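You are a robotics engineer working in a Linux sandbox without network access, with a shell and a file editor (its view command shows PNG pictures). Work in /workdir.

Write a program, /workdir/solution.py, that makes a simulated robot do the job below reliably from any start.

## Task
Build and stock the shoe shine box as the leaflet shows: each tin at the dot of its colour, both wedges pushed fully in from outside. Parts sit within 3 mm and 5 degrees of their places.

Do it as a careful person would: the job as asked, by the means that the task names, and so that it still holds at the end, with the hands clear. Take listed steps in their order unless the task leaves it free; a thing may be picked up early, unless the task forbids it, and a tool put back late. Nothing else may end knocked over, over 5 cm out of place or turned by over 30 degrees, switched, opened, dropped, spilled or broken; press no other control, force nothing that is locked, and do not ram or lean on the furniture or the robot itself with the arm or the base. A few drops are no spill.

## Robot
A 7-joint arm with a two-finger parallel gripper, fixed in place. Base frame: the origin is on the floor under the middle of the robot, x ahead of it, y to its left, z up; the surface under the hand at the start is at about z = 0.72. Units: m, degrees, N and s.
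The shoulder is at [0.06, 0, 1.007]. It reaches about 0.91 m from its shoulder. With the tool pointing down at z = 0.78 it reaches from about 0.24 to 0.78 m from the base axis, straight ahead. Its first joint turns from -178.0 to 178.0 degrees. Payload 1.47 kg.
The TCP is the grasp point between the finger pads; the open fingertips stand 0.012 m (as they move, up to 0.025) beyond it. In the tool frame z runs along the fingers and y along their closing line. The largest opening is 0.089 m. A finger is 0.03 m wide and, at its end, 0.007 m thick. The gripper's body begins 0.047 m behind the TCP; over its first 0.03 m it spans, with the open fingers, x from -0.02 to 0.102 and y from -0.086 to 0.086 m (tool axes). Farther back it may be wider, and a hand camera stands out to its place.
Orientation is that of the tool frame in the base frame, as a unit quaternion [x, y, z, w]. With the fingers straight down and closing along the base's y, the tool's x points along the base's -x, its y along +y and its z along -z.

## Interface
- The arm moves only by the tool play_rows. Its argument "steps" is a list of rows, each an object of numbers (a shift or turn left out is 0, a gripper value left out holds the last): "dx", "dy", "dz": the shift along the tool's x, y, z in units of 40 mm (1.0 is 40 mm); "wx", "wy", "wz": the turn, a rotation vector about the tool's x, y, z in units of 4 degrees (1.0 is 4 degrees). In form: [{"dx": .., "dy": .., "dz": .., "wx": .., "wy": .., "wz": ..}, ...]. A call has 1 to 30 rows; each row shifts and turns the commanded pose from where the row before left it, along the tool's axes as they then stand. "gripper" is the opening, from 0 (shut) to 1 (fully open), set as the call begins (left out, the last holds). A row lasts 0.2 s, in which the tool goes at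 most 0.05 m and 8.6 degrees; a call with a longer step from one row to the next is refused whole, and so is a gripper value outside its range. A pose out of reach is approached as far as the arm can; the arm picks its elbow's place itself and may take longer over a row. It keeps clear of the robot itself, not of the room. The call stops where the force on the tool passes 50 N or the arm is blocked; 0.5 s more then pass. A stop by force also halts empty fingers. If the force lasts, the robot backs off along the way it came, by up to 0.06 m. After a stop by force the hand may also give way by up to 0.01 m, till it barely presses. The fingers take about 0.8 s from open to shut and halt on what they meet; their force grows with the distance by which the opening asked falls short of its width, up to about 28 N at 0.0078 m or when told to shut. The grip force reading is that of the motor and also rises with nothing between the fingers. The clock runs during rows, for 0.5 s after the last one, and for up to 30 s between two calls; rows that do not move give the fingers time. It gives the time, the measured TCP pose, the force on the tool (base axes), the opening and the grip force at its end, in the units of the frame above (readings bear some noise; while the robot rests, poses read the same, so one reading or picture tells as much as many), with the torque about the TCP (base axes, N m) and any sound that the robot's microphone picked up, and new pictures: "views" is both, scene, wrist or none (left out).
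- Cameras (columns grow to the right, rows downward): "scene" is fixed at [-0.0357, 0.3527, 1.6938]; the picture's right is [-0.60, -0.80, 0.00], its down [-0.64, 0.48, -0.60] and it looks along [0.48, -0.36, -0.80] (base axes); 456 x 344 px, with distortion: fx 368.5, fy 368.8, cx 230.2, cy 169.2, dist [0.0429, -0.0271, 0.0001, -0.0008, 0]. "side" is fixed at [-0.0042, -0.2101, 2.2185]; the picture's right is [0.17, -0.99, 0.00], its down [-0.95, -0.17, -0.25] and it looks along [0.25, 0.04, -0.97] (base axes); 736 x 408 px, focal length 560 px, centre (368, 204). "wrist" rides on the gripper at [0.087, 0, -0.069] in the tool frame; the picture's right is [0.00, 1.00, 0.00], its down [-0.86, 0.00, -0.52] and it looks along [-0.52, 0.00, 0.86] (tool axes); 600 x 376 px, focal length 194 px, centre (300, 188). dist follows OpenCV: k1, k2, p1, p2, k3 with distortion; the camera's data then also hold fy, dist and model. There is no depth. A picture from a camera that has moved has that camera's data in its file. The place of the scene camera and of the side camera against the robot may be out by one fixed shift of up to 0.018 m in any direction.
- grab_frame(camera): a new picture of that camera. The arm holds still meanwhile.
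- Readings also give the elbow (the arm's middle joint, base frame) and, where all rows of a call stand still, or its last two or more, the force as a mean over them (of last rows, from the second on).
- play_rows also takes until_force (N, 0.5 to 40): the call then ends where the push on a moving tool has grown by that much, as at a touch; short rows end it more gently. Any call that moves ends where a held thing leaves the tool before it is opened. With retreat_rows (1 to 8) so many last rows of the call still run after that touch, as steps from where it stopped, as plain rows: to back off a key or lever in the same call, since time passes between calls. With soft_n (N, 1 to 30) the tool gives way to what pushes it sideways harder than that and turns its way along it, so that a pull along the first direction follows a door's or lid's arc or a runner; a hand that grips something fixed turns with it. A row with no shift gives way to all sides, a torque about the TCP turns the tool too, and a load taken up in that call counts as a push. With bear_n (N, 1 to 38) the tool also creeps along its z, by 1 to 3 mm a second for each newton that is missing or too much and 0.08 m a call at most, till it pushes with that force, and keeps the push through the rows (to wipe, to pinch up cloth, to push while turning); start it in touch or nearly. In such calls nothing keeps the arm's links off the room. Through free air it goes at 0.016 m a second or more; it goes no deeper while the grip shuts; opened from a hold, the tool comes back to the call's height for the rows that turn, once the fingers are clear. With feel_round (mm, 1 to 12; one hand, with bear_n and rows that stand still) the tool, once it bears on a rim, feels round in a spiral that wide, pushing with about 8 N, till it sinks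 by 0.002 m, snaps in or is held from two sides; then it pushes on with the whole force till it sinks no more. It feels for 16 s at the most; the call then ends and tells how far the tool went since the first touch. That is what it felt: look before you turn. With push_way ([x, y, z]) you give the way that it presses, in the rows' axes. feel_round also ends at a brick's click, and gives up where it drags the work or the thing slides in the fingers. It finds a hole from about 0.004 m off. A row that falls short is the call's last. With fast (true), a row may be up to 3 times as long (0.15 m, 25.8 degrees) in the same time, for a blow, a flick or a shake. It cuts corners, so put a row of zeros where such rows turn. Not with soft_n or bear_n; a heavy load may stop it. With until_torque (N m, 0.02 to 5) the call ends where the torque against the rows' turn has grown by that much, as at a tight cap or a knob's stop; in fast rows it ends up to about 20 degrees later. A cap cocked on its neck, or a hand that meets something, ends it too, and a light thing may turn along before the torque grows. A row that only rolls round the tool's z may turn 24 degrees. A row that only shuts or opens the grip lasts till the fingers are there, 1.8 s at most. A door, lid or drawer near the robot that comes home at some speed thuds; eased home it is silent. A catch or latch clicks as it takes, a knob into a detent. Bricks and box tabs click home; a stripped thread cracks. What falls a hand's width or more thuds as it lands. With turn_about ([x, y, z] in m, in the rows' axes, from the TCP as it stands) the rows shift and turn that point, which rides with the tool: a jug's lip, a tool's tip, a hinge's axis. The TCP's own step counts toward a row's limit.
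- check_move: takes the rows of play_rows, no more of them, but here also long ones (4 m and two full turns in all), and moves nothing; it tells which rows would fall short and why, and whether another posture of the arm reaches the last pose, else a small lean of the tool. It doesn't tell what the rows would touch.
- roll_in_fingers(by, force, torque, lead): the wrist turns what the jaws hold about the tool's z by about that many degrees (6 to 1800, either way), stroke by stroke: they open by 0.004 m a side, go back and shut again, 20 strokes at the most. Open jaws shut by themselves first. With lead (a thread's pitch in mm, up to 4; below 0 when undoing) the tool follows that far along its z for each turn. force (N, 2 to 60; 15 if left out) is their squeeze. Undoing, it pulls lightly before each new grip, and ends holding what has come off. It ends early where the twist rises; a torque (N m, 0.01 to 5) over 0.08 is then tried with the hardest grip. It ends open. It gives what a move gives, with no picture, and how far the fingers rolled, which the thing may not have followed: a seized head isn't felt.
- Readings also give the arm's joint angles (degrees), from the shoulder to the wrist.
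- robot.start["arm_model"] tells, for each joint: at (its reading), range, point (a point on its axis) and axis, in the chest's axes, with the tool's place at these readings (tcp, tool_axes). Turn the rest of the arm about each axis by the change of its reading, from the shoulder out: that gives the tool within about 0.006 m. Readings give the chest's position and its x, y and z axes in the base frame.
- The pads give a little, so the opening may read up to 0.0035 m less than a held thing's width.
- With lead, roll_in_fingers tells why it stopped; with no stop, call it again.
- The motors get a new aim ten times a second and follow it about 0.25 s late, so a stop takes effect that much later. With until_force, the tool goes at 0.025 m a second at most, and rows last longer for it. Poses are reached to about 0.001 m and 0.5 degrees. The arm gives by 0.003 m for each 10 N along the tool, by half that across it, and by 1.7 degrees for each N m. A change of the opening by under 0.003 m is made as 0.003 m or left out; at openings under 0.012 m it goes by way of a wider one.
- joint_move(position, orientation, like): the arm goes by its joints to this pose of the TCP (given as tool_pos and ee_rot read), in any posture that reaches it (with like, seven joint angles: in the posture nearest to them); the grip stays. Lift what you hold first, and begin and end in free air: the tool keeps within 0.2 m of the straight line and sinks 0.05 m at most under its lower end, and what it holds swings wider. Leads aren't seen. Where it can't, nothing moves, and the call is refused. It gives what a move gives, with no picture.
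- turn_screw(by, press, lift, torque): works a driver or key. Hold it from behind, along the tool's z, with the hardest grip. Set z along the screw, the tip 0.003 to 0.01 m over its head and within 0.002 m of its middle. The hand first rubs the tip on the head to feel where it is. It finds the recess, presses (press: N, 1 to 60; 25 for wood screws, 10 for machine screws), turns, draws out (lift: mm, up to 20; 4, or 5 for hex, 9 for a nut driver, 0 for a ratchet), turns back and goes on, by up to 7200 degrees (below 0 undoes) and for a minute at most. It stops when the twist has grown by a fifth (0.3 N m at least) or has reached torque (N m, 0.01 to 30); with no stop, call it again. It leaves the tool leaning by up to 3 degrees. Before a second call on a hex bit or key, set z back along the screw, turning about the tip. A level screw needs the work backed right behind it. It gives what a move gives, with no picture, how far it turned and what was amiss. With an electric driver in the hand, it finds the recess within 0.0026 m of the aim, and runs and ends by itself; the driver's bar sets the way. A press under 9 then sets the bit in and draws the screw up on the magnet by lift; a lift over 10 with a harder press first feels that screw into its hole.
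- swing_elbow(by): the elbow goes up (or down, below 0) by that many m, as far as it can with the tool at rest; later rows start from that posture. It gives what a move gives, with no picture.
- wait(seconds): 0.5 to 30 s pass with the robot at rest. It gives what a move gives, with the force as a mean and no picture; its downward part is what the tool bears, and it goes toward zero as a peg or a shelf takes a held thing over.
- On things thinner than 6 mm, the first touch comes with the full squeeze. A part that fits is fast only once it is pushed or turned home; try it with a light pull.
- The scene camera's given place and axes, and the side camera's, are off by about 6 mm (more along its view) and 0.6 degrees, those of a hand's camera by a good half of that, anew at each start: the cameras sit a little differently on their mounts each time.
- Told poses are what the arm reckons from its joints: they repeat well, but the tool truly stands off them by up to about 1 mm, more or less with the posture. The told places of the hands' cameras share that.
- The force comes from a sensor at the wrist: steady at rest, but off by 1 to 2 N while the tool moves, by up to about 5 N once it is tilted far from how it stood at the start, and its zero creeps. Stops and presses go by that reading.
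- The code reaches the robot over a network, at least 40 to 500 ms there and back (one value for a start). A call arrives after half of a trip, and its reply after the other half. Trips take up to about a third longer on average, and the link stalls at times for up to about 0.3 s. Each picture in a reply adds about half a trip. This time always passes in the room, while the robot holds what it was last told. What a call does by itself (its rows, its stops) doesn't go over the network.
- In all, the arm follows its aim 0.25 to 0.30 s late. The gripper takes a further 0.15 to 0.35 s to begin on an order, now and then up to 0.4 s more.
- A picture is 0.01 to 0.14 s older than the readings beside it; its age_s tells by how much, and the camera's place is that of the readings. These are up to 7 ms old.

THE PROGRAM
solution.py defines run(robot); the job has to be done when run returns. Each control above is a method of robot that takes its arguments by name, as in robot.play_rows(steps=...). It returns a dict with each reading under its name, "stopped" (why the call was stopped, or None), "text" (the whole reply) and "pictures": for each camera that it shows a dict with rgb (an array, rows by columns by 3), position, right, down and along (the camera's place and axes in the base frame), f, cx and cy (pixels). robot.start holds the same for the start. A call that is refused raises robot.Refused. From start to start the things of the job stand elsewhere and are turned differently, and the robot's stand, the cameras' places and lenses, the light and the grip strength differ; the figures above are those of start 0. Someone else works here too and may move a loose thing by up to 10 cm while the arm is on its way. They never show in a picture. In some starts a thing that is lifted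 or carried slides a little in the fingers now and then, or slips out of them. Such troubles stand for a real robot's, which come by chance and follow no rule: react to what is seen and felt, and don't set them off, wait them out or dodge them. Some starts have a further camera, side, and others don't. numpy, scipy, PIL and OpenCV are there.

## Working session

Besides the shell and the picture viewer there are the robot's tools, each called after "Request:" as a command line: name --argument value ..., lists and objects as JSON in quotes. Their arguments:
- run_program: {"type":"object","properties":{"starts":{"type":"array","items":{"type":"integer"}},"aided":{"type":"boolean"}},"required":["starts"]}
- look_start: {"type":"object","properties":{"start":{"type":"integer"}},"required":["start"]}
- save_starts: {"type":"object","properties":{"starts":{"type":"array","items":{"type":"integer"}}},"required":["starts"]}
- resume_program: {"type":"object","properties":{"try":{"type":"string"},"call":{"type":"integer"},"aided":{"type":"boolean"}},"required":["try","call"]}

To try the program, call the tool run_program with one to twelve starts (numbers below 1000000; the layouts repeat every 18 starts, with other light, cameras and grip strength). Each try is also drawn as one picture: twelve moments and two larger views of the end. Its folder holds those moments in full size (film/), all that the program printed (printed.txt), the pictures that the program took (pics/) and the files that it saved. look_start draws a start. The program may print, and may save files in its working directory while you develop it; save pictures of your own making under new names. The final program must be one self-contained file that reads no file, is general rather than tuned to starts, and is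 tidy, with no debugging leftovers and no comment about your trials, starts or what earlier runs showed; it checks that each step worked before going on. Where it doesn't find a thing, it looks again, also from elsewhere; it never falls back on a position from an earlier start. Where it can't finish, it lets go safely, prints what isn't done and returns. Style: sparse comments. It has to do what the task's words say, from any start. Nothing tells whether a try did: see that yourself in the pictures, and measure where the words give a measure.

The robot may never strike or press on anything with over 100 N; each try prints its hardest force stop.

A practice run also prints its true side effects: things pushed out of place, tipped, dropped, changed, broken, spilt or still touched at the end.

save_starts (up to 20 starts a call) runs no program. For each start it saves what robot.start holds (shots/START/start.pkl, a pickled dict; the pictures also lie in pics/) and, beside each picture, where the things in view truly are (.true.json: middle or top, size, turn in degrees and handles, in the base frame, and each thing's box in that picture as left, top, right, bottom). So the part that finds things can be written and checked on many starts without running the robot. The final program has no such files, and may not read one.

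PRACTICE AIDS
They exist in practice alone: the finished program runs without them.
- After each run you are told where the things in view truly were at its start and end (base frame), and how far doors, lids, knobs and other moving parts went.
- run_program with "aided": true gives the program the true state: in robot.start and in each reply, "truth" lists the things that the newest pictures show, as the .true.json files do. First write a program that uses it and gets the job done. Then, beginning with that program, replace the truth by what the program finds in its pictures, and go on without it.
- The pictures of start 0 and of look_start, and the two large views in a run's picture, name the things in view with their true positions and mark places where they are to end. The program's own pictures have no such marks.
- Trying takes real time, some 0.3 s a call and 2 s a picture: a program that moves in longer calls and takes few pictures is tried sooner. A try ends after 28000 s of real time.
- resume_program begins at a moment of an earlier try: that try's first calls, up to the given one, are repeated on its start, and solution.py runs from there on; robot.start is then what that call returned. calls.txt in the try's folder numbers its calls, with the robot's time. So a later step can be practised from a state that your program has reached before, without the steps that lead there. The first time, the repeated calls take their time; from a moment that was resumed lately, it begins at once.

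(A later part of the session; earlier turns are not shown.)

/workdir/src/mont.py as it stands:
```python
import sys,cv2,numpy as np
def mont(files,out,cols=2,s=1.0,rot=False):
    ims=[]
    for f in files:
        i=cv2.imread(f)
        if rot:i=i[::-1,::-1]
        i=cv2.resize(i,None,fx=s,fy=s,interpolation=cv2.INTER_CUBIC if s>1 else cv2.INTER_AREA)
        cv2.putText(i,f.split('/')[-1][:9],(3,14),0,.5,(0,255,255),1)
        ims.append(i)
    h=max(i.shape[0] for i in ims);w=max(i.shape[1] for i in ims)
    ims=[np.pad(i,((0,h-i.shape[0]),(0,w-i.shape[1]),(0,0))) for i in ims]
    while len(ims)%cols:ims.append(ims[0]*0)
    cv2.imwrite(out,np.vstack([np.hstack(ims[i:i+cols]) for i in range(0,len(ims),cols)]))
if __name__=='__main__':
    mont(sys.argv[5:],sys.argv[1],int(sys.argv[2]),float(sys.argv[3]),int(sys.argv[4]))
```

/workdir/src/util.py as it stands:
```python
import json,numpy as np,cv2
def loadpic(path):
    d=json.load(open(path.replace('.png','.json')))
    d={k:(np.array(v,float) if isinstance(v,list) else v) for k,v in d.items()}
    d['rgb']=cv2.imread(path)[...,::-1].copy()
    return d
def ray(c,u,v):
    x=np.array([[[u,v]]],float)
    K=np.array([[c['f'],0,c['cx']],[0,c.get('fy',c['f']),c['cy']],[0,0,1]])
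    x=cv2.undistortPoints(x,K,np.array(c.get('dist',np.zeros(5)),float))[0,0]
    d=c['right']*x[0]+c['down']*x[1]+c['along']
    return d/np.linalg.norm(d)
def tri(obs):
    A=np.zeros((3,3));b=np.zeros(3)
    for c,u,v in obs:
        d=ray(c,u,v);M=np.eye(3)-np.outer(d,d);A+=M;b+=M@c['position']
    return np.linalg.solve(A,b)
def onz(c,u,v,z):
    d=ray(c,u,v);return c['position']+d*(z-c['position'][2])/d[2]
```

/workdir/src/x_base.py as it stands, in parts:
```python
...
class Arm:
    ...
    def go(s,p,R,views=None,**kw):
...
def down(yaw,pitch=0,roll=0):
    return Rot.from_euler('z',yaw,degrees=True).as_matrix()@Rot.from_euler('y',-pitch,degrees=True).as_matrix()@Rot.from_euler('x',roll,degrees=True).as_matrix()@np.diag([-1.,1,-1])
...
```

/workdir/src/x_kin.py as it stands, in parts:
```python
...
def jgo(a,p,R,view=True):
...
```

View /workdir/v/m.png

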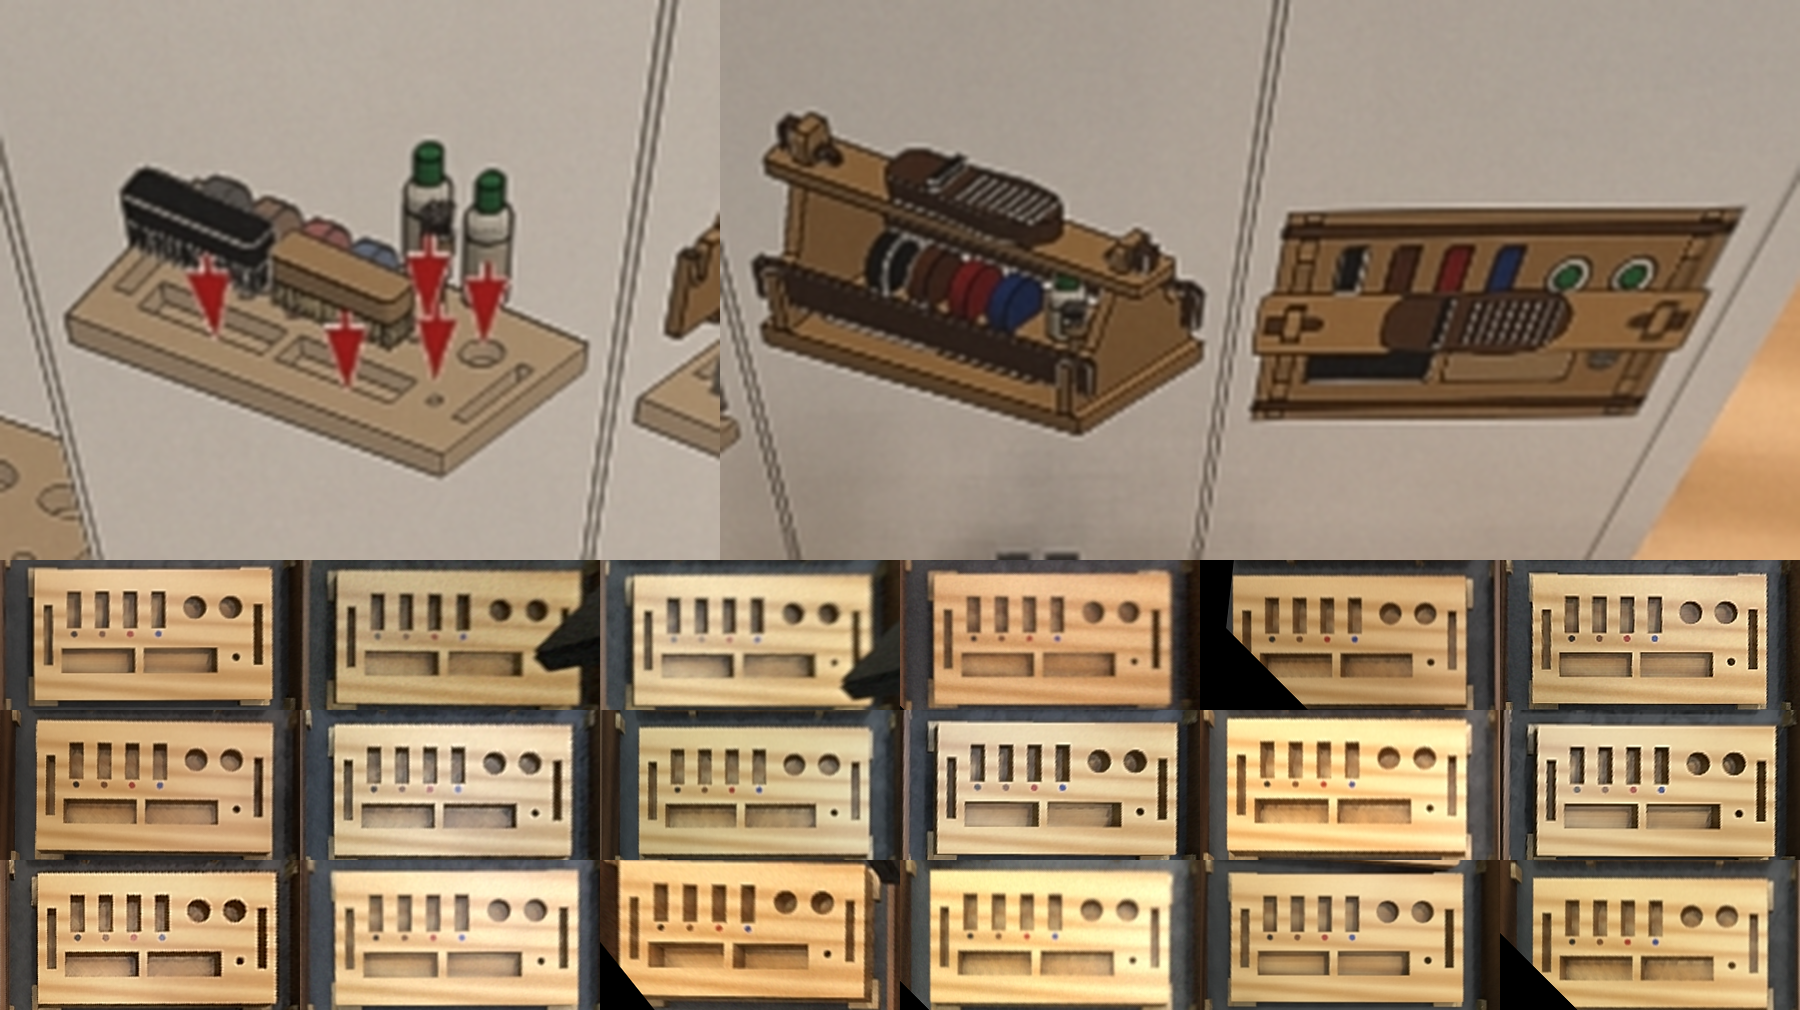

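```bash
cd /workdir
cat >> src/util.py <<'E'
ORG={0:(.44,-.07,0),1:(.396,.298,45),2:(.326,.368,45),3:(.432,.262,45),4:(.396,.368,45),5:(.44,-.17,0),6:(.466,.298,45),7:(.432,.404,45),8:(.432,.262,45),9:(.44,.03,0),10:(.432,.332,45),11:(.44,-.12,0),12:(.466,.368,45),13:(.44,-.02,0),14:(.44,.03,0),15:(.466,.298,45),16:(.39,.08,0),17:(.36,.404,45)}
E
cat src/x_base.py src/x_kin.py > solution.py; cat >> solution.py <<'E'
def run(robot):
    a=Arm(robot)
    O=np.array([.44,-.07,0])
    def g(p,R,v='wrist',**k): return a.go(O+p,R,v,**k)
    jgo(a,O+[0,0,1.0],down(180))
    for yaw in (180,135,90,45,-45,-90,-135):
        jgo(a,O+[0,0,.9],down(yaw))
    jgo(a,O+[0,0,.95],down(180),0)
    for p in [(-.04,0,.83),(-.04,.07,.8),(-.04,-.07,.8),(-.1,0,.8),(.06,0,.81),(.06,.1,.82),(.06,-.1,.82),(0,-.0,.83),(-.16,.06,.8),(-.16,.12,.8)]:
        g(p,down(180))
    g([-.1,0,.95],down(180),None)
    g([0,0.03,.9],down(90,25),None)
    g([.085,0.12,.85],down(90,35))
    g([0.,0.12,.85],down(90,35))
    g([.11,0.13,.80],down(90,35))
    g([-.11,0.13,.80],down(90,35))
    g([0,0,.95],down(90),None)
    jgo(a,O+[0,0,.95],down(-90),0)
    g([.085,-0.12,.85],down(-90,35))
    g([0.,-0.12,.85],down(-90,35))
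    g([0,0,.98],down(-90),None)
    g([-.1,-.27,.95],down(-130),None)
    g([-.125,-.268,.79],down(-130))
    g([-.125,-.268,.79],down(-180))
    g([-.13,-.33,.81],down(-180))
    g([-.07,-.365,.81],down(-180))
    g([-.07,-.365,.85],down(-90))
    g([0.02,-.37,.85],down(-90))
    g([.1,-.40,.86],down(-90,20))
    g([.1,-.40,1.0],down(-90),None)
    jgo(a,O+[-.1,.32,1.0],down(180),0)
    g([-.166,.318,.79],down(180))
    g([-.166,.318,.77],down(110,30))
    g([-.166,.318,.77],down(90))
    g([-.02,.365,.82],down(110))
    g([-.02,.365,.82],down(180))
    g([.06,.365,.82],down(180))
    g([.06,.365,1.0],down(180))
E
```

```text
(no output)
```

Request:
run_program --starts '[0]'

```text
start 0: the program ran to its end; ended at 103 s after 55 calls; force stops 0; side effects: none; picture: runs/005_start0/film.png
truly, at the start (base frame, m): pine end panel middle [0.525, 0.19, 0.807], turned -90.0 degrees; dark side slat middle [0.44, 0.13, 0.748], turned 0.0 degrees; dark wedge middle [0.274, 0.248, 0.739], turned -21.0 degrees; black buffing brush middle [0.325, -0.435, 0.746], turned -94.0 degrees; white cream bottle middle [0.508, -0.424, 0.768], turned 59.0 degrees; pine end panel middle [0.525, -0.33, 0.807], turned -90.0 degrees; dark side slat middle [0.44, -0.27, 0.748], turned 0.0 degrees; dark wedge middle [0.315, -0.338, 0.739], turned -90.0 degrees; beige buffing brush middle [0.395, -0.435, 0.746], turned -86.0 degrees; white cream bottle middle [0.479, -0.517, 0.768], turned 143.0 degrees; black polish tin middle [0.475, 0.265, 0.757], turned 179.0 degrees; brown polish tin middle [0.565, 0.265, 0.757], turned 179.0 degrees; red polish tin middle [0.475, 0.325, 0.757], turned 179.0 degrees; blue polish tin middle [0.565, 0.325, 0.757], turned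 179.0 degrees; round polish dauber middle [0.565, -0.43, 0.777], turned -90.0 degrees; pine top bar middle [0.582, -0.07, 0.748], turned -90.0 degrees
truly, at the end (base frame, m): pine end panel middle [0.525, 0.19, 0.807], turned -90.0 degrees; dark side slat middle [0.44, 0.13, 0.748], turned 0.0 degrees; dark wedge middle [0.274, 0.248, 0.739], turned -21.0 degrees; black buffing brush middle [0.325, -0.435, 0.746], turned -94.0 degrees; white cream bottle middle [0.508, -0.424, 0.768], turned 59.0 degrees; pine end panel middle [0.525, -0.33, 0.807], turned -90.0 degrees; dark side slat middle [0.44, -0.27, 0.748], turned 0.0 degrees; dark wedge middle [0.315, -0.338, 0.739], turned -90.0 degrees; beige buffing brush middle [0.395, -0.435, 0.746], turned -86.0 degrees; white cream bottle middle [0.479, -0.517, 0.768], turned 143.0 degrees; black polish tin middle [0.475, 0.265, 0.757], turned 179.0 degrees; brown polish tin middle [0.565, 0.265, 0.757], turned 179.0 degrees; red polish tin middle [0.475, 0.325, 0.757], turned 179.0 degrees; blue polish tin middle [0.565, 0.325, 0.757], turned 179.0 degrees; round polish dauber middle [0.565, -0.43, 0.777], turned -90.0 degrees; pine top bar middle [0.582, -0.07, 0.748], turned -90.0 degrees
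4.7 [-11.9, 0.4, -2.2, 142.3, -55.4, 42.6, -60.1] [-0.6, 0.2, -0.6]
go [ 0.44 -0.07  0.98] err [ 0.8 -0.9  1.4] [ 0.16 -0.16  0.16] None 66.6 [-3.8, -16.5, -6.3, 131.5, -1.7, 64.8, -99.2] [0.2, 0.0, -0.2]
go [ 0.34 -0.34  0.95] err [-0.7  1.7 -0.7] [ 0.    0.   -0.31] None 69.6 [-22.3, -5.3, -27.5, 125.2, -2.8, 59.5, -97.9] [0.3, 0.2, -0.1]
go [ 0.315 -0.338  0.79 ] err [-1.1 -0.2  0.1] [ 0.06  0.15 -0.46] None 71.2 [-25.0, 10.9, -27.5, 138.4, 9.3, 32.3, -109.6] [0.3, 0.0, -0.1]
go [ 0.315 -0.338  0.79 ] err [0.1 0.1 0.1] [ 0.11 -0.11  0.23] None 73.4 [-18.9, 11.7, -33.3, 138.3, 12.2, 32.5, -62.2] [0.4, 0.0, -0.1]
go [ 0.31 -0.4   0.81] err [ 0.2 -0.1 -0.6] [-0.23  0.11  0.34] None 74.8 [-24.8, 17.1, -33.5, 127.3, 14.6, 39.2, -68.8] [0.1, 0.2, 0.0]
go [ 0.37  -0.435  0.81 ] err [-0.2 -0.4  0. ] [ 0.34  0.   -0.23] None 76.0 [-27.3, 27.5, -29.5, 111.8, 18.9, 45.7, -67.3] [0.5, -0.1, 0.3]
go [ 0.37  -0.435  0.85 ] err [-0.8 -0.3 -0.2] [-0.41  0.08 -0.16] None 80.0 [-40.8, 20.5, -14.9, 111.5, 6.5, 48.6, -148.9] [0.2, 0.0, -0.1]
go [ 0.46 -0.44  0.85] err [0.4 0.2 1.1] [0.16 0.   0.16] None 81.4 [-38.0, 31.2, -11.8, 94.5, 7.5, 55.2, -142.6] [0.2, 0.1, 0.0]
go [ 0.54 -0.47  0.86] err [-0.5 -0.1 -0.1] [-0.11 -0.09 -0.07] None 83.0 [-24.7, 38.1, -20.3, 88.9, -4.5, 41.7, -126.4] [-0.3, -0.1, -0.3]
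go [ 0.54 -0.47  1.  ] err [ 1.  -0.3  0.3] [0.16 0.   0.16] None 84.6 [-40.3, 50.3, -11.1, 37.6, 8.6, 92.7, -137.2] [0.8, 0.4, -0.1]
jgo [ 42. -19.  -0. 131.  -0.  68.  42.] [40.4, -19.5, 1.3, 131.1, 0.5, 68.2, 41.5] [-0.3  0.4 -0.2] 88.9 None
go [0.274 0.248 0.79 ] err [-0.3 -0.7  0.5] [-0.23  0.11 -0.11] None 90.8 [41.7, -5.9, 7.8, 157.8, 1.7, 28.2, 48.1] [0.1, -0.2, 0.1]
go [0.274 0.248 0.77 ] err [ 0.4 -0.4 -0.5] [ 0.27 -0.22  0.17] None 93.7 [39.3, -0.5, 0.2, 159.0, 71.4, 30.0, 43.3] [1.2, -0.3, 0.3]
go [0.274 0.248 0.77 ] err [-0.3 -0.5  0.1] [-0.16  0.   -0.16] None 95.4 [37.9, -1.5, 11.5, 158.2, 0.6, 23.3, 138.9] [0.4, 0.0, 0.0]
go [0.42  0.295 0.82 ] err [ 0.   1.  -0.4] [-0.06  0.32  0.2 ] None 97.3 [31.6, 12.5, 7.8, 128.2, -2.4, 39.7, 110.8] [0.3, -0.1, -0.2]
go [0.42  0.295 0.82 ] err [ 0.   0.  -0.5] [ 0.11 -0.11  0.23] None 100.0 [23.6, 12.5, 15.8, 128.8, -5.3, 39.2, 43.0] [0.3, 0.2, -0.1]
go [0.5   0.295 0.82 ] err [ 0.1 -0.7  0.5] [ 0.11 -0.    0.  ] None 101.3 [24.9, 22.3, 9.5, 113.7, -5.0, 44.2, 37.2] [0.4, 0.0, -0.3]
go [0.5   0.295 1.   ] err [-0.8  0.6 -0.4] [ 0.11 -0.11  0.  ] None 103.1 [24.1, 10.4, 10.8, 99.0, -2.0, 70.6, 35.3] [0.8, -0.1, -0.4]
```

```bash
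cd /workdir; ls runs/005_start0/pics/*wrist.png | cut -c22-24 | tr '\n' ' '
```

```text
000 002 004 007 009 011 014 016 018 021 022 023 024 026 027 028 030 031 032 036 037 039 040 044 046 050 051 052 054 055 057 058 062 063 064 066 067 068 070 
```

```bash
cd /workdir; python3 src/mont.py v/m.png 3 1.05 1 runs/005_start0/pics/{036,037,039,040,030,031,050,052,057,062,063,067}_wrist.png
```

```text
(no output)
```

View /workdir/v/m.png

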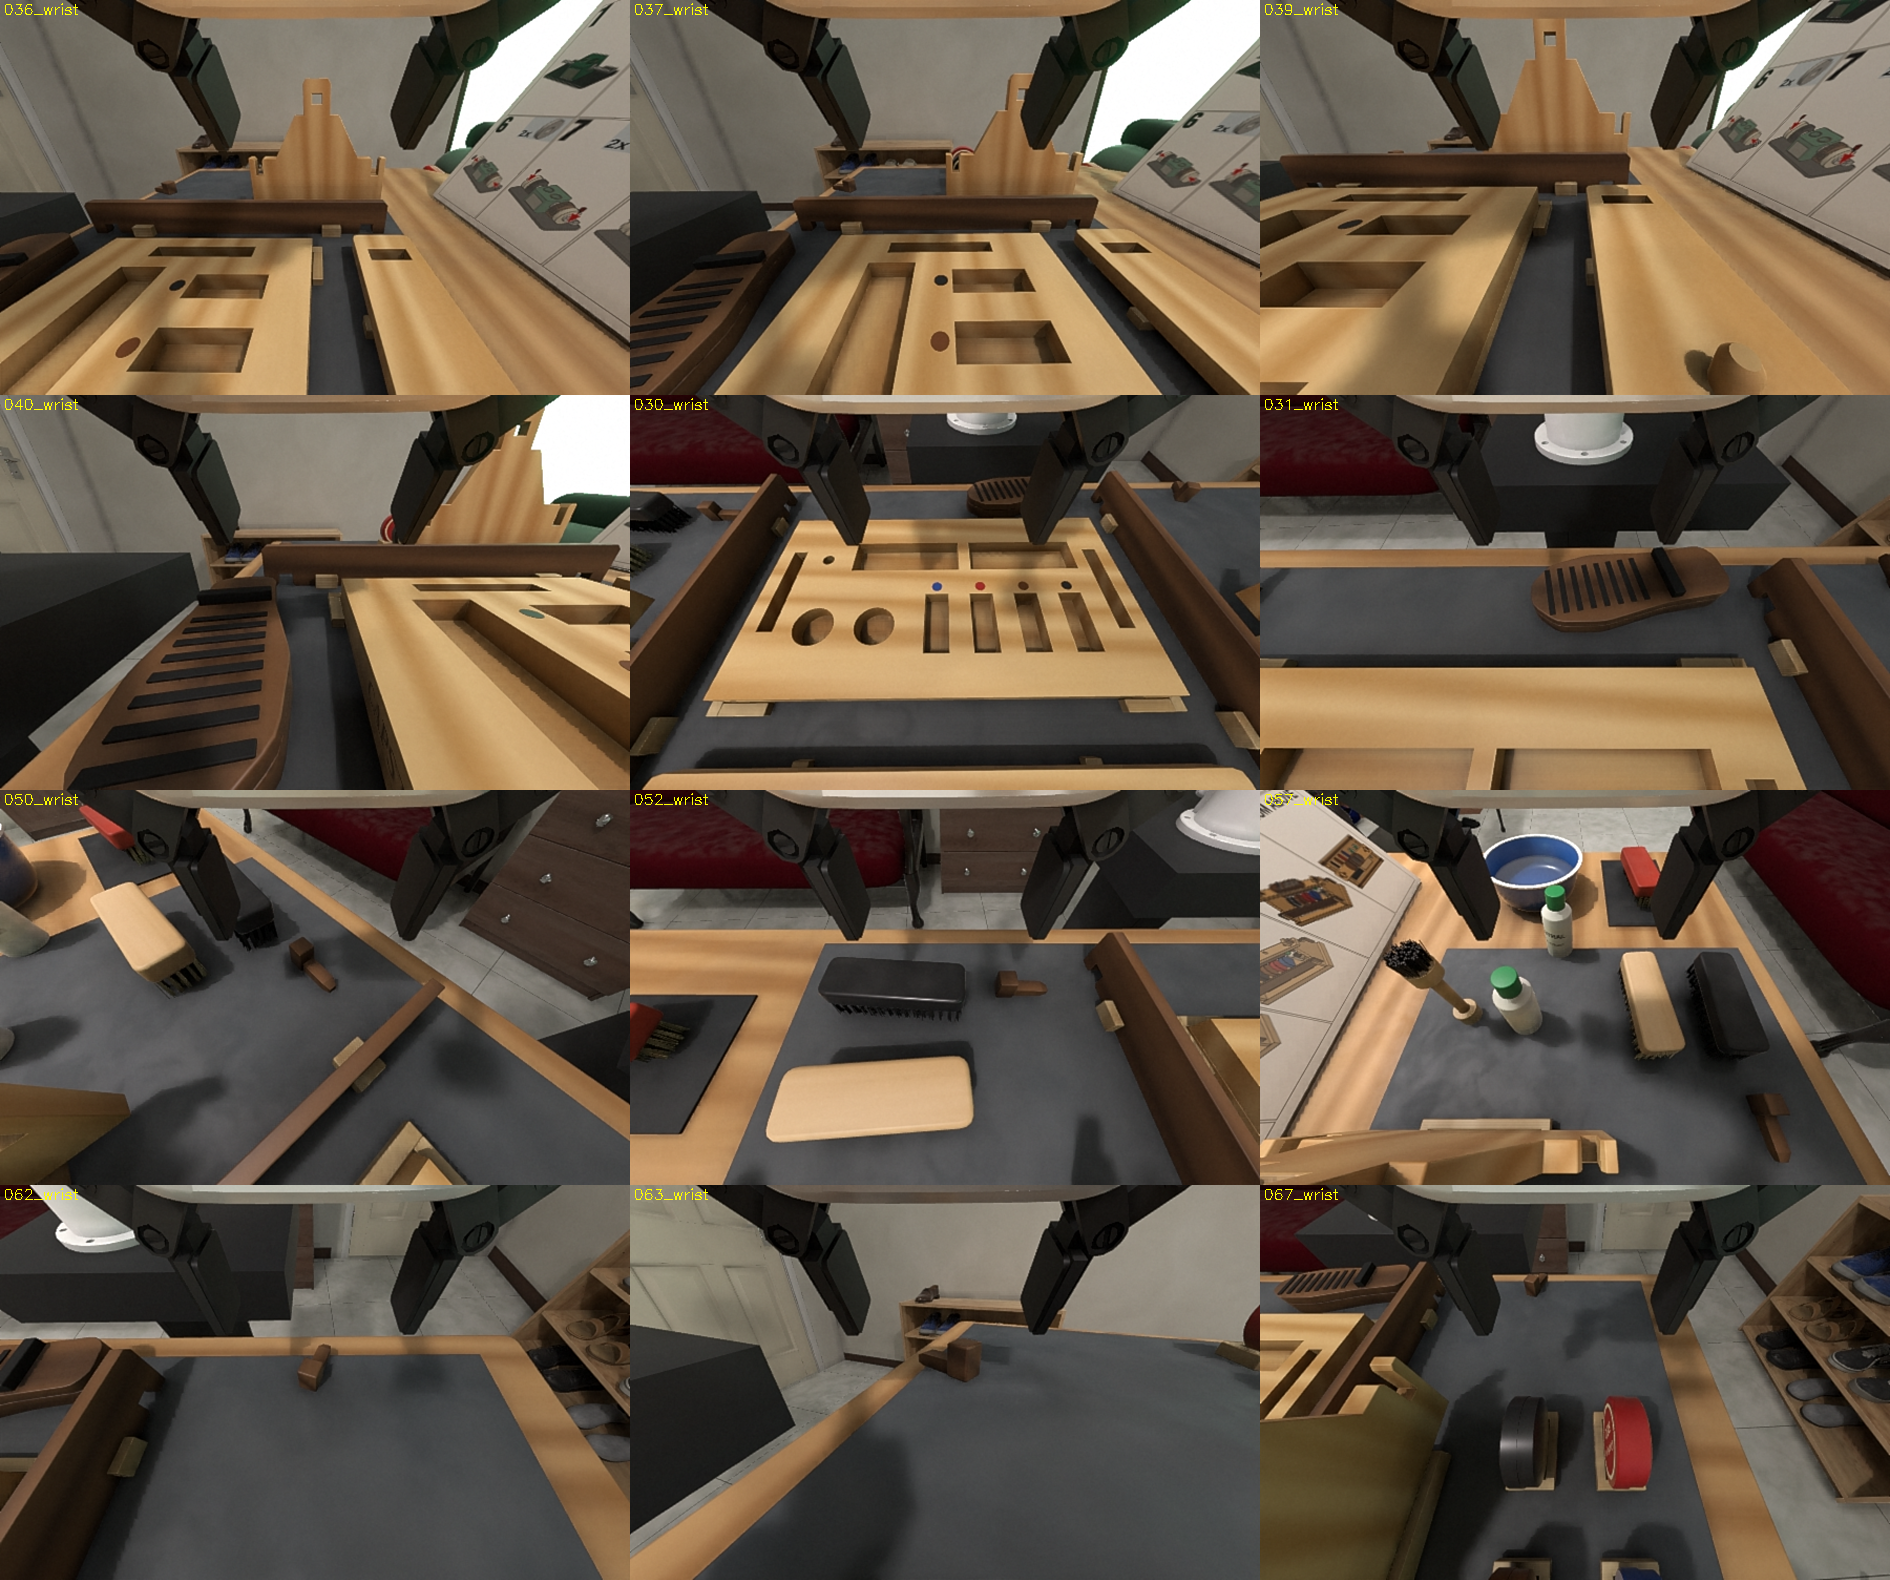

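```bash
cd /workdir; cat >> src/util.py <<'E'
from scipy.spatial.transform import Rotation as Rot
def corr(c,e):
    """apply camera offset e (3 shift m, 3 rot rad) in camera axes"""
    M=np.c_[c['right'],c['down'],c['along']];d=dict(c)
    d['position']=c['position']+M@e[:3];M=M@Rot.from_rotvec(e[3:6]).as_matrix()
    d['right'],d['down'],d['along']=M.T;return d
def proj(c,P):
    P=P-c['position'];z=P@c['along']
    return np.stack([c['cx']+c['f']*(P@c['right'])/z,c['cy']+c['f']*(P@c['down'])/z],-1)
def ortho(c,o,ax,ay,xr,yr,ppm,grid=10,off=-0.5):
    """image with right=ax, up=ay; ranges in mm"""
    xs=np.arange(xr[0],xr[1],1/ppm);ys=np.arange(yr[1],yr[0],-1/ppm)
    X,Y=np.meshgrid(xs,ys);P=np.array(o)+X[...,None]*np.array(ax)/1e3+Y[...,None]*np.array(ay)/1e3
    uv=(proj(c,P)+off).astype('f4');im=cv2.remap(c['rgb'][...,::-1],uv[...,0],uv[...,1],cv2.INTER_CUBIC)
    return gridded(im,xr,yr,ppm,grid)
def gridded(im,xr,yr,ppm,grid):
    if not grid:return im
    ov=im.copy()
    for x in range(int(np.ceil(xr[0]/grid)*grid),int(xr[1]),grid):
        u=int(round((x-xr[0])*ppm));cv2.line(ov,(u,0),(u,im.shape[0]),(255,255,0),1)
    for y in range(int(np.ceil(yr[0]/grid)*grid),int(yr[1]),grid):
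        v=int(round((yr[1]-y)*ppm));cv2.line(ov,(0,v),(im.shape[1],v),(255,255,0),1)
    im=cv2.addWeighted(im,.75,ov,.25,0)
    st=grid*(1 if grid*ppm>34 else 2)
    for x in range(int(np.ceil(xr[0]/st)*st),int(xr[1]),st):cv2.putText(im,str(x),(int((x-xr[0])*ppm)-10,10),0,.38,(0,255,255),1)
    for y in range(int(np.ceil(yr[0]/st)*st),int(yr[1]),st):cv2.putText(im,str(y),(0,int((yr[1]-y)*ppm)+4),0,.38,(0,255,255),1)
    return im
E
cat > src/cal0.py <<'E'
import sys;sys.path.insert(0,'src')
from util import *
from scipy.optimize import least_squares
ids='002 004 007 009 011 014 016 018 021 022 023 024 027 028 030 036 037'.split()
cs=[loadpic(f'runs/005_start0/pics/{i}_wrist.png') for i in ids]
O=np.array([.44,-.07,0])
X,Y=np.meshgrid(np.arange(-.08,.08,.001),np.arange(-.145,.145,.001),indexing='ij')
def fing(uv):
    u,v=uv[...,0],uv[...,1]
    return (u<3)|(u>596)|(v<3)|(v>225)
def warp(e,z,blur):
    out=[]
    for c in cs:
        uv=(proj(corr(c,e),np.stack([X,Y,X*0+z],-1)+O)-.5).astype('f4')
        g=cv2.remap(c['rgb'][...,0].astype('f4'),uv[...,0],uv[...,1],cv2.INTER_LINEAR)
        g=np.log(g+10);g=cv2.GaussianBlur(g,(0,0),blur)-cv2.GaussianBlur(g,(0,0),blur*2.5)
        out.append((g,~cv2.dilate(fing(uv).astype('u1'),np.ones((9,9),'u1')).astype(bool)))
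    return out
x=np.r_[np.zeros(6),.747]
for blur in (3,1.5):
    M=np.array([m for g,m in warp(x[:6],x[6],blur)])
    def res(x):
        G=np.array([g for g,m in warp(x[:6],x[6],blur)]);mean=(G*M).sum(0)/np.maximum(M.sum(0),1)
        return ((G-mean)*M)[:,::2,::2].ravel()
    def jac(x):
        h=np.r_[[3e-4]*3,[1e-3]*3,3e-4];return np.stack([(res(x+np.eye(7)[i]*h[i])-res(x-np.eye(7)[i]*h[i]))/2/h[i] for i in range(7)],1)
    x=least_squares(res,x,jac,loss='soft_l1',f_scale=.03,max_nfev=12,x_scale=1e-3).x;print(x)
np.save('v/e0.npy',x)
ims=[ortho(corr(cs[i],x[:6]),O+[0,0,x[6]],[0,-1,0],[1,0,0],(-170,170),(-100,180),4.5) for i in (0,)]
acc=np.median([ortho(corr(cs[i],x[:6]),O+[0,0,x[6]],[0,-1,0],[1,0,0],(-175,175),(-100,100),5,0) for i in (0,1,2,3,4,5,6,7,14)],0).astype('u1')
cv2.imwrite('v/m.png',gridded(acc,(-175,175),(-100,100),5,10))
E
time python3 src/cal0.py
```

```text
[-2.06408311e-04 -5.59798031e-03 -1.51333347e-03 -4.07078134e-03
  3.63189990e-03  6.65240484e-03  7.50804077e-01]
[-2.56339522e-04 -5.64602679e-03 -1.30707217e-03 -4.66915029e-03
  3.91285534e-03  5.91656919e-03  7.51331338e-01]
real	0m12.726s
user	0m15.052s
sys	0m0.636s
```

View /workdir/v/m.png

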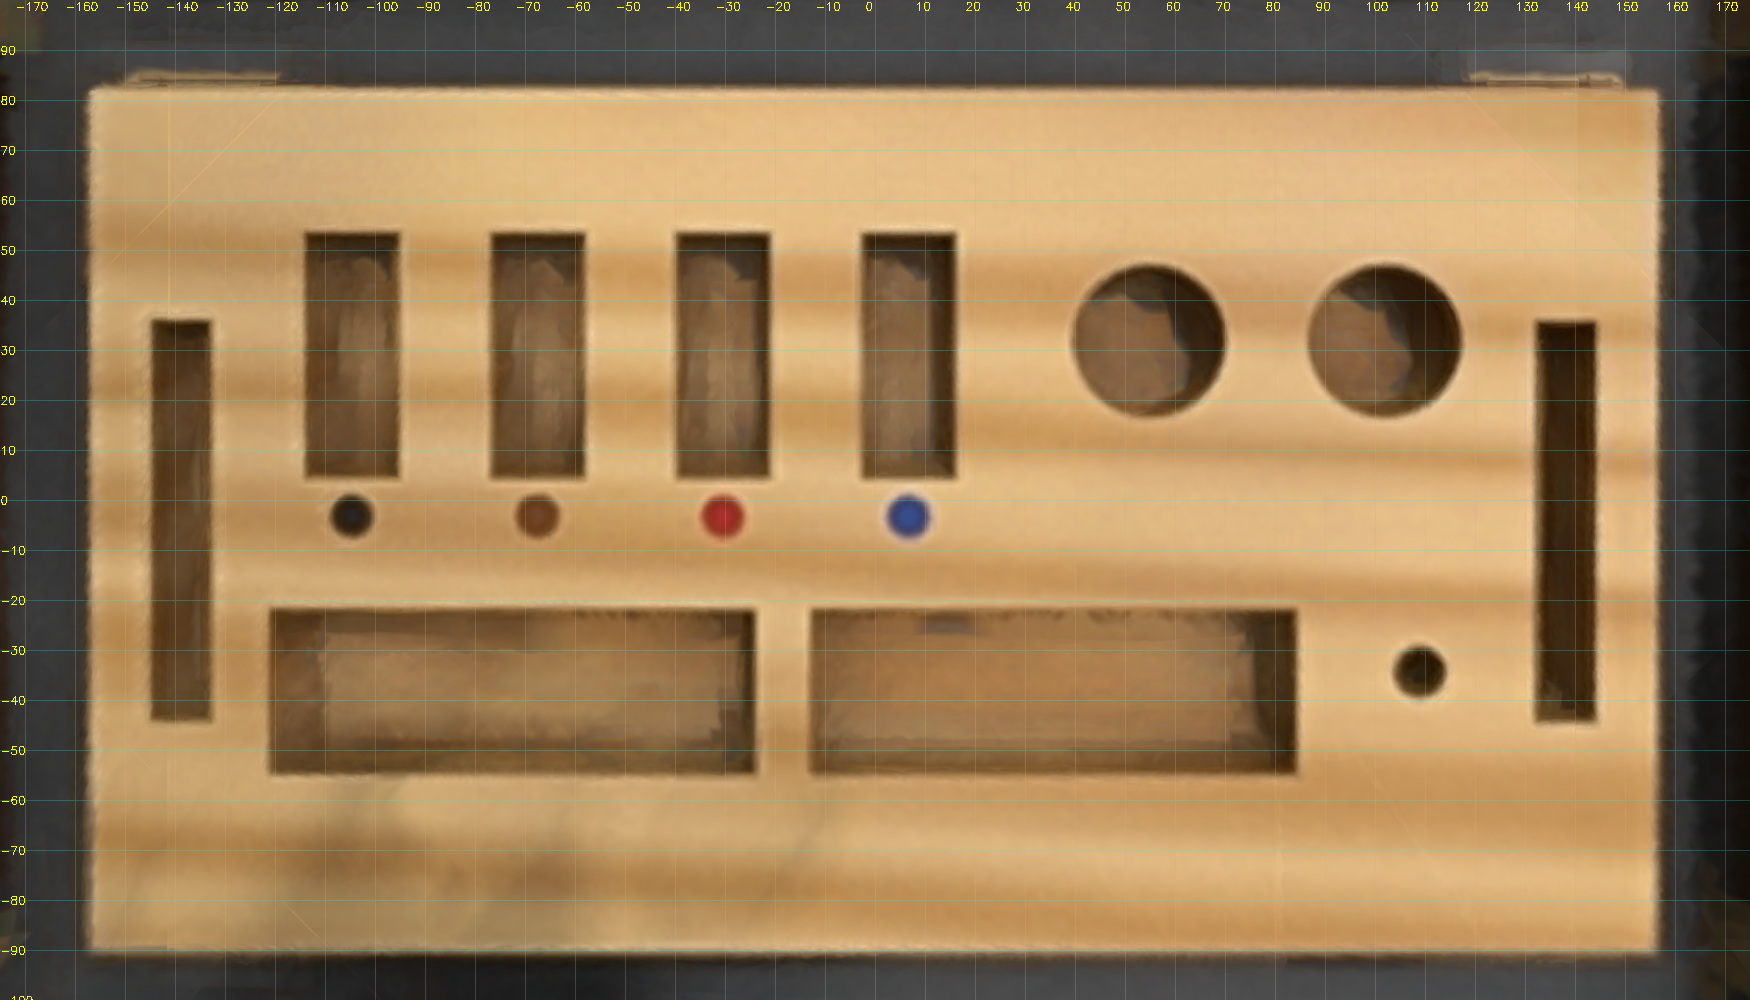

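```bash
cd /workdir
cat > src/cal1.py <<'E'
import sys;sys.path.insert(0,'src')
from util import *
from scipy.optimize import least_squares
np.set_printoptions(precision=2,suppress=True,linewidth=160)
ids='002 004 007 009 011 014 016 018 021 022 023 024 026 027 028 030 036 037 039 040 044 046'.split()
cs=[loadpic(f'runs/005_start0/pics/{i}_wrist.png') for i in ids]
O=np.array([.44,-.07,0])
# x0,x1,y0,y1 (mm)
rects=[[-91,82.5,-157,157],[-44,36,132.5,145],[-44,36,-144.5,-132]]+[[4.5,53.5,y-9.6,y+9.6] for y in (105,67.6,30.5,-6.8)]+[[-54.5,-21.5,23.5,121.5],[-54.5,-21.5,-84.5,13.3]]
circs=[[32,-55,15.5],[32,-102,15.5],[-34.3,-109,5.4]]+[[-3.3,y,4.4] for y in (105,67.6,30.5,-6.8)]
g0=np.r_[np.ravel(rects),np.ravel(circs)]
def pts(g):
    P=[];N=[]
    for k,(x0,x1,y0,y1) in enumerate(g[:36].reshape(-1,4)):
        r=rects[k];s=-1 if k==0 else 1
        for t in np.linspace(.15,.85,max(3,int((r[1]-r[0])/6))):
            P+=[[x0+t*(x1-x0),y0],[x0+t*(x1-x0),y1]];N+=[[0,-s],[0,s]]
        for t in np.linspace(.25,.75,max(2,int((r[3]-r[2])/6))):
            P+=[[x0,y0+t*(y1-y0)],[x1,y0+t*(y1-y0)]];N+=[[-s,0],[s,0]]
    for x,y,r in g[36:].reshape(-1,3):
        for a in np.arange(16)*np.pi/8:
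            P.append([x+r*np.cos(a),y+r*np.sin(a)]);N.append([np.cos(a),np.sin(a)])
    return np.array(P)/1e3,np.array(N,float)
n=len(cs)
x=np.r_[np.load('v/e0.npy')*1e3,g0,0,0,np.zeros(6*n)];x[6]=751
def unpack(x,i):
    c=corr(cs[i],x[:6]/1e3);d=x[-6*n:][6*i:6*i+6]/1e3;return corr(c,d)
def P3(x):
    P,N=pts(x[7:7+len(g0)]);z=x[6]/1e3
    return np.c_[P,np.full(len(P),z)]+O,np.c_[N,np.zeros(len(P))]
LIN=float(sys.argv[1]) if len(sys.argv)>1 else 1
for it in range(3):
    obs=[];P,N=P3(x)
    for i in range(n):
        c=unpack(x,i);uv=proj(c,P);T=np.cross(N,[0,0,1]);t=proj(c,P+T*1e-3)-uv;t/=np.linalg.norm(t,axis=1)[:,None]
        nn=np.c_[t[:,1],-t[:,0]];nn*=np.sign(((proj(c,P+N*1e-3)-uv)*nn).sum(1))[:,None]
        s=np.arange(-3,3.01,.25)
        q=(uv[:,None]+nn[:,None]*s[None,:,None]-.5).astype('f4')
        im=(c['rgb'][...,:2].astype('f4').mean(2)/255)**LIN
        pr=cv2.remap(im,q[...,0],q[...,1],cv2.INTER_CUBIC);gr=pr[:,4:]-pr[:,:-4];k=gr.argmax(1);kk=np.clip(k,1,gr.shape[1]-2);r=np.arange(len(k))
        a,b,cc=gr[r,kk-1],gr[r,kk],gr[r,kk+1];off=s[2:-2][kk]+.25*np.clip(.5*(a-cc)/(a-2*b+cc-1e-9),-1,1)
        ok=(k==kk)&(b>.04)&(uv[:,0]>5)&(uv[:,0]<595)&(uv[:,1]>5)&(uv[:,1]<225)&((P-c['position'])@c['along']>.02)
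        obs.append((ok,nn[ok],(uv+nn*off[:,None])[ok]))
    def res(x):
        P,N=P3(x);out=[]
        for i,(ok,nn,q) in enumerate(obs):
            out.append(((proj(unpack(x,i),P[ok])-q)*nn).sum(1))
        return np.r_[np.concatenate(out),x[-6*n:]*np.tile([1.5,1.5,1.5,.5,.5,.5],n),x[-6*n-2:-6*n]]
    r=least_squares(res,x,loss='soft_l1',f_scale=.3,max_nfev=6);x=r.x
    print(x[:7],np.median(np.abs(r.fun)))
g=x[7:7+len(g0)];R=g[:36].reshape(-1,4)
print(np.c_[(R[:,0]+R[:,1])/2,(R[:,2]+R[:,3])/2,R[:,1]-R[:,0],R[:,3]-R[:,2]]);print(g[36:].reshape(-1,3))
print(x[-6*n:].reshape(-1,6).std(0))
np.save('v/e1.npy',x[:7]/1e3)
E
time python3 src/cal1.py 2.2;  python3 src/cal1.py 1
```

```text
[ -0.15  -5.87  -0.95  -4.32   3.62   5.46 751.11] 0.10050056995369616
[ -0.04  -5.2   -1.12  -3.3    3.6    5.05 751.89] 0.09027625941552346
[ -0.03  -5.21  -1.11  -3.29   3.58   5.05 751.89] 0.08772483415250243
[[  -4.31    0.17  172.03  312.06]
 [  -4.29  138.14   80.73   12.56]
 [  -4.34 -137.77   80.65   12.61]
 [  28.7   104.19   49.68   19.32]
 [  28.68   67.19   49.66   19.38]
 [  28.67   30.2    49.61   19.35]
 [  28.65   -6.8    49.62   19.35]
 [ -38.33   72.2    33.6    97.38]
 [ -38.32  -35.79   33.65   97.5 ]]
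[[  31.65  -54.8    15.51]
 [  31.63 -101.79   15.5 ]
 [ -34.31 -108.75    5.39]
 [  -3.38  104.28    4.52]
 [  -3.38   67.26    4.52]
 [  -3.36   30.23    4.46]
 [  -3.36   -6.81    4.48]]
[0.12 0.13 0.14 0.54 0.4  0.78]
[ -0.22  -5.88  -1.06  -4.5    3.76   5.72 751.01] 0.13460533620482432
[ -0.12  -5.74  -1.01  -3.83   3.53   5.34 751.16] 0.10971341350269251
[ -0.01  -5.06  -1.15  -2.81   3.46   5.02 751.97] 0.10625972859108775
[[  -4.35    0.2   172.36  312.34]
 [  -4.32  138.15   80.45   12.36]
 [  -4.41 -137.71   80.29   12.32]
 [  28.63  104.21   49.47   19.13]
 [  28.61   67.19   49.46   19.27]
 [  28.6    30.23   49.37   19.18]
 [  28.58   -6.76   49.36   19.17]
 [ -38.38   72.22   33.48   97.2 ]
 [ -38.34  -35.72   33.51   97.27]]
[[  31.57  -54.74   15.41]
 [  31.56 -101.71   15.38]
 [ -34.39 -108.68    5.2 ]
 [  -3.42  104.29    4.38]
 [  -3.42   67.26    4.45]
 [  -3.42   30.23    4.38]
 [  -3.42   -6.79    4.34]]
[0.14 0.16 0.17 0.77 0.4  0.67]
real	0m9.048s
user	0m11.106s
sys	0m0.383s
```

```bash
cd /workdir
cat > src/o1.py <<'E'
import sys;sys.path.insert(0,'src')
from util import *
e=np.load('v/e1.npy');O=np.array([.44,-.07,0])
L=lambda i:corr(loadpic(f'runs/005_start0/pics/{i}_wrist.png'),e)
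a=ortho(L('039'),O+[.085,.254,.729],[1,0,0],[0,0,1],(-95,95),(-5,165),4.8)
b=ortho(L('044'),O+[.085,-.254,.729],[1,0,0],[0,0,1],(-95,95),(-5,165),4.8)
c=ortho(L('039'),O+[0,.196,.729],[1,0,0],[0,0,1],(-30,160),(-5,50),4.8)
d=ortho(L('040'),O+[0,.196,.729],[1,0,0],[0,0,1],(-170,20),(-5,50),4.8)
cv2.imwrite('v/m.png',np.vstack([np.hstack([a,b]),np.hstack([d,c])]))
E
python3 src/o1.py
```

```text
(no output)
```

View /workdir/v/m.png

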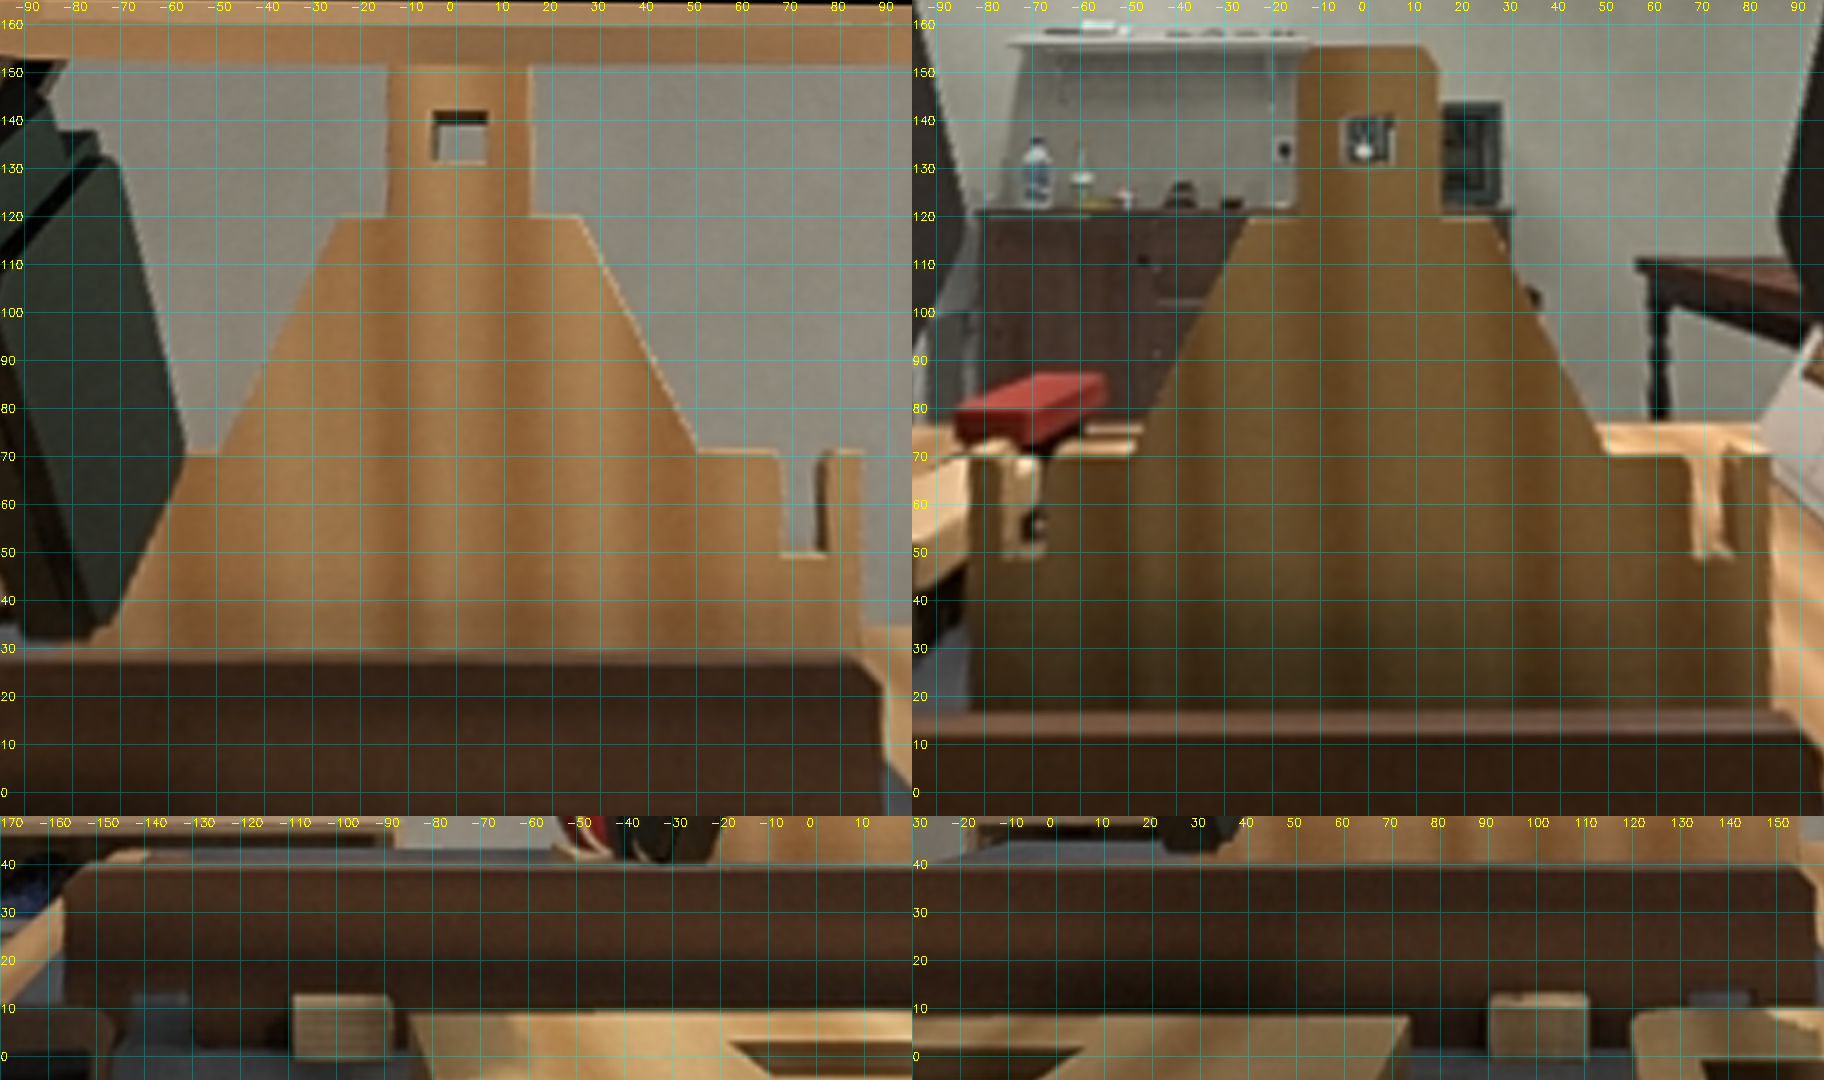

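```bash
cd /workdir
cat > src/o1.py <<'E'
import sys;sys.path.insert(0,'src')
from util import *
e=np.load('v/e1.npy');O=np.array([.44,-.07,0])
L=lambda i:corr(loadpic(f'runs/005_start0/pics/{i}_wrist.png'),e)
a=ortho(L('027'),O+[.142,0,.750],[0,-1,0],[1,0,0],(-180,180),(-32,32),5)
b=ortho(L('028'),O+[.142,0,.750],[0,-1,0],[1,0,0],(-180,180),(-32,32),5)
c=ortho(L('032'),O+[-.14,.08,.750],[0,-1,0],[1,0,0],(-90,90),(-45,45),5)
d=ortho(L('031'),O+[-.14,.08,.750],[0,-1,0],[1,0,0],(-90,90),(-45,45),5)
W=O+[-.125,-.268,.7298]
w1=ortho(L('051'),W+[.007,0,0],[0,1,0],[0,0,1],(-30,30),(-10,35),10,5)
w2=ortho(L('051'),W+[.0,0,.02],[0,1,0],[-1,0,0],(-30,30),(-20,25),10,5)
w3=ortho(L('057'),W+[.0,0,.010],[0,1,0],[-1,0,0],(-30,30),(-20,25),10,5)
cv2.imwrite('v/m.png',np.vstack([a,b,np.hstack([c,d]),np.hstack([w1,w2,w3])]))
E
python3 src/o1.py
```

```text
(no output)
```

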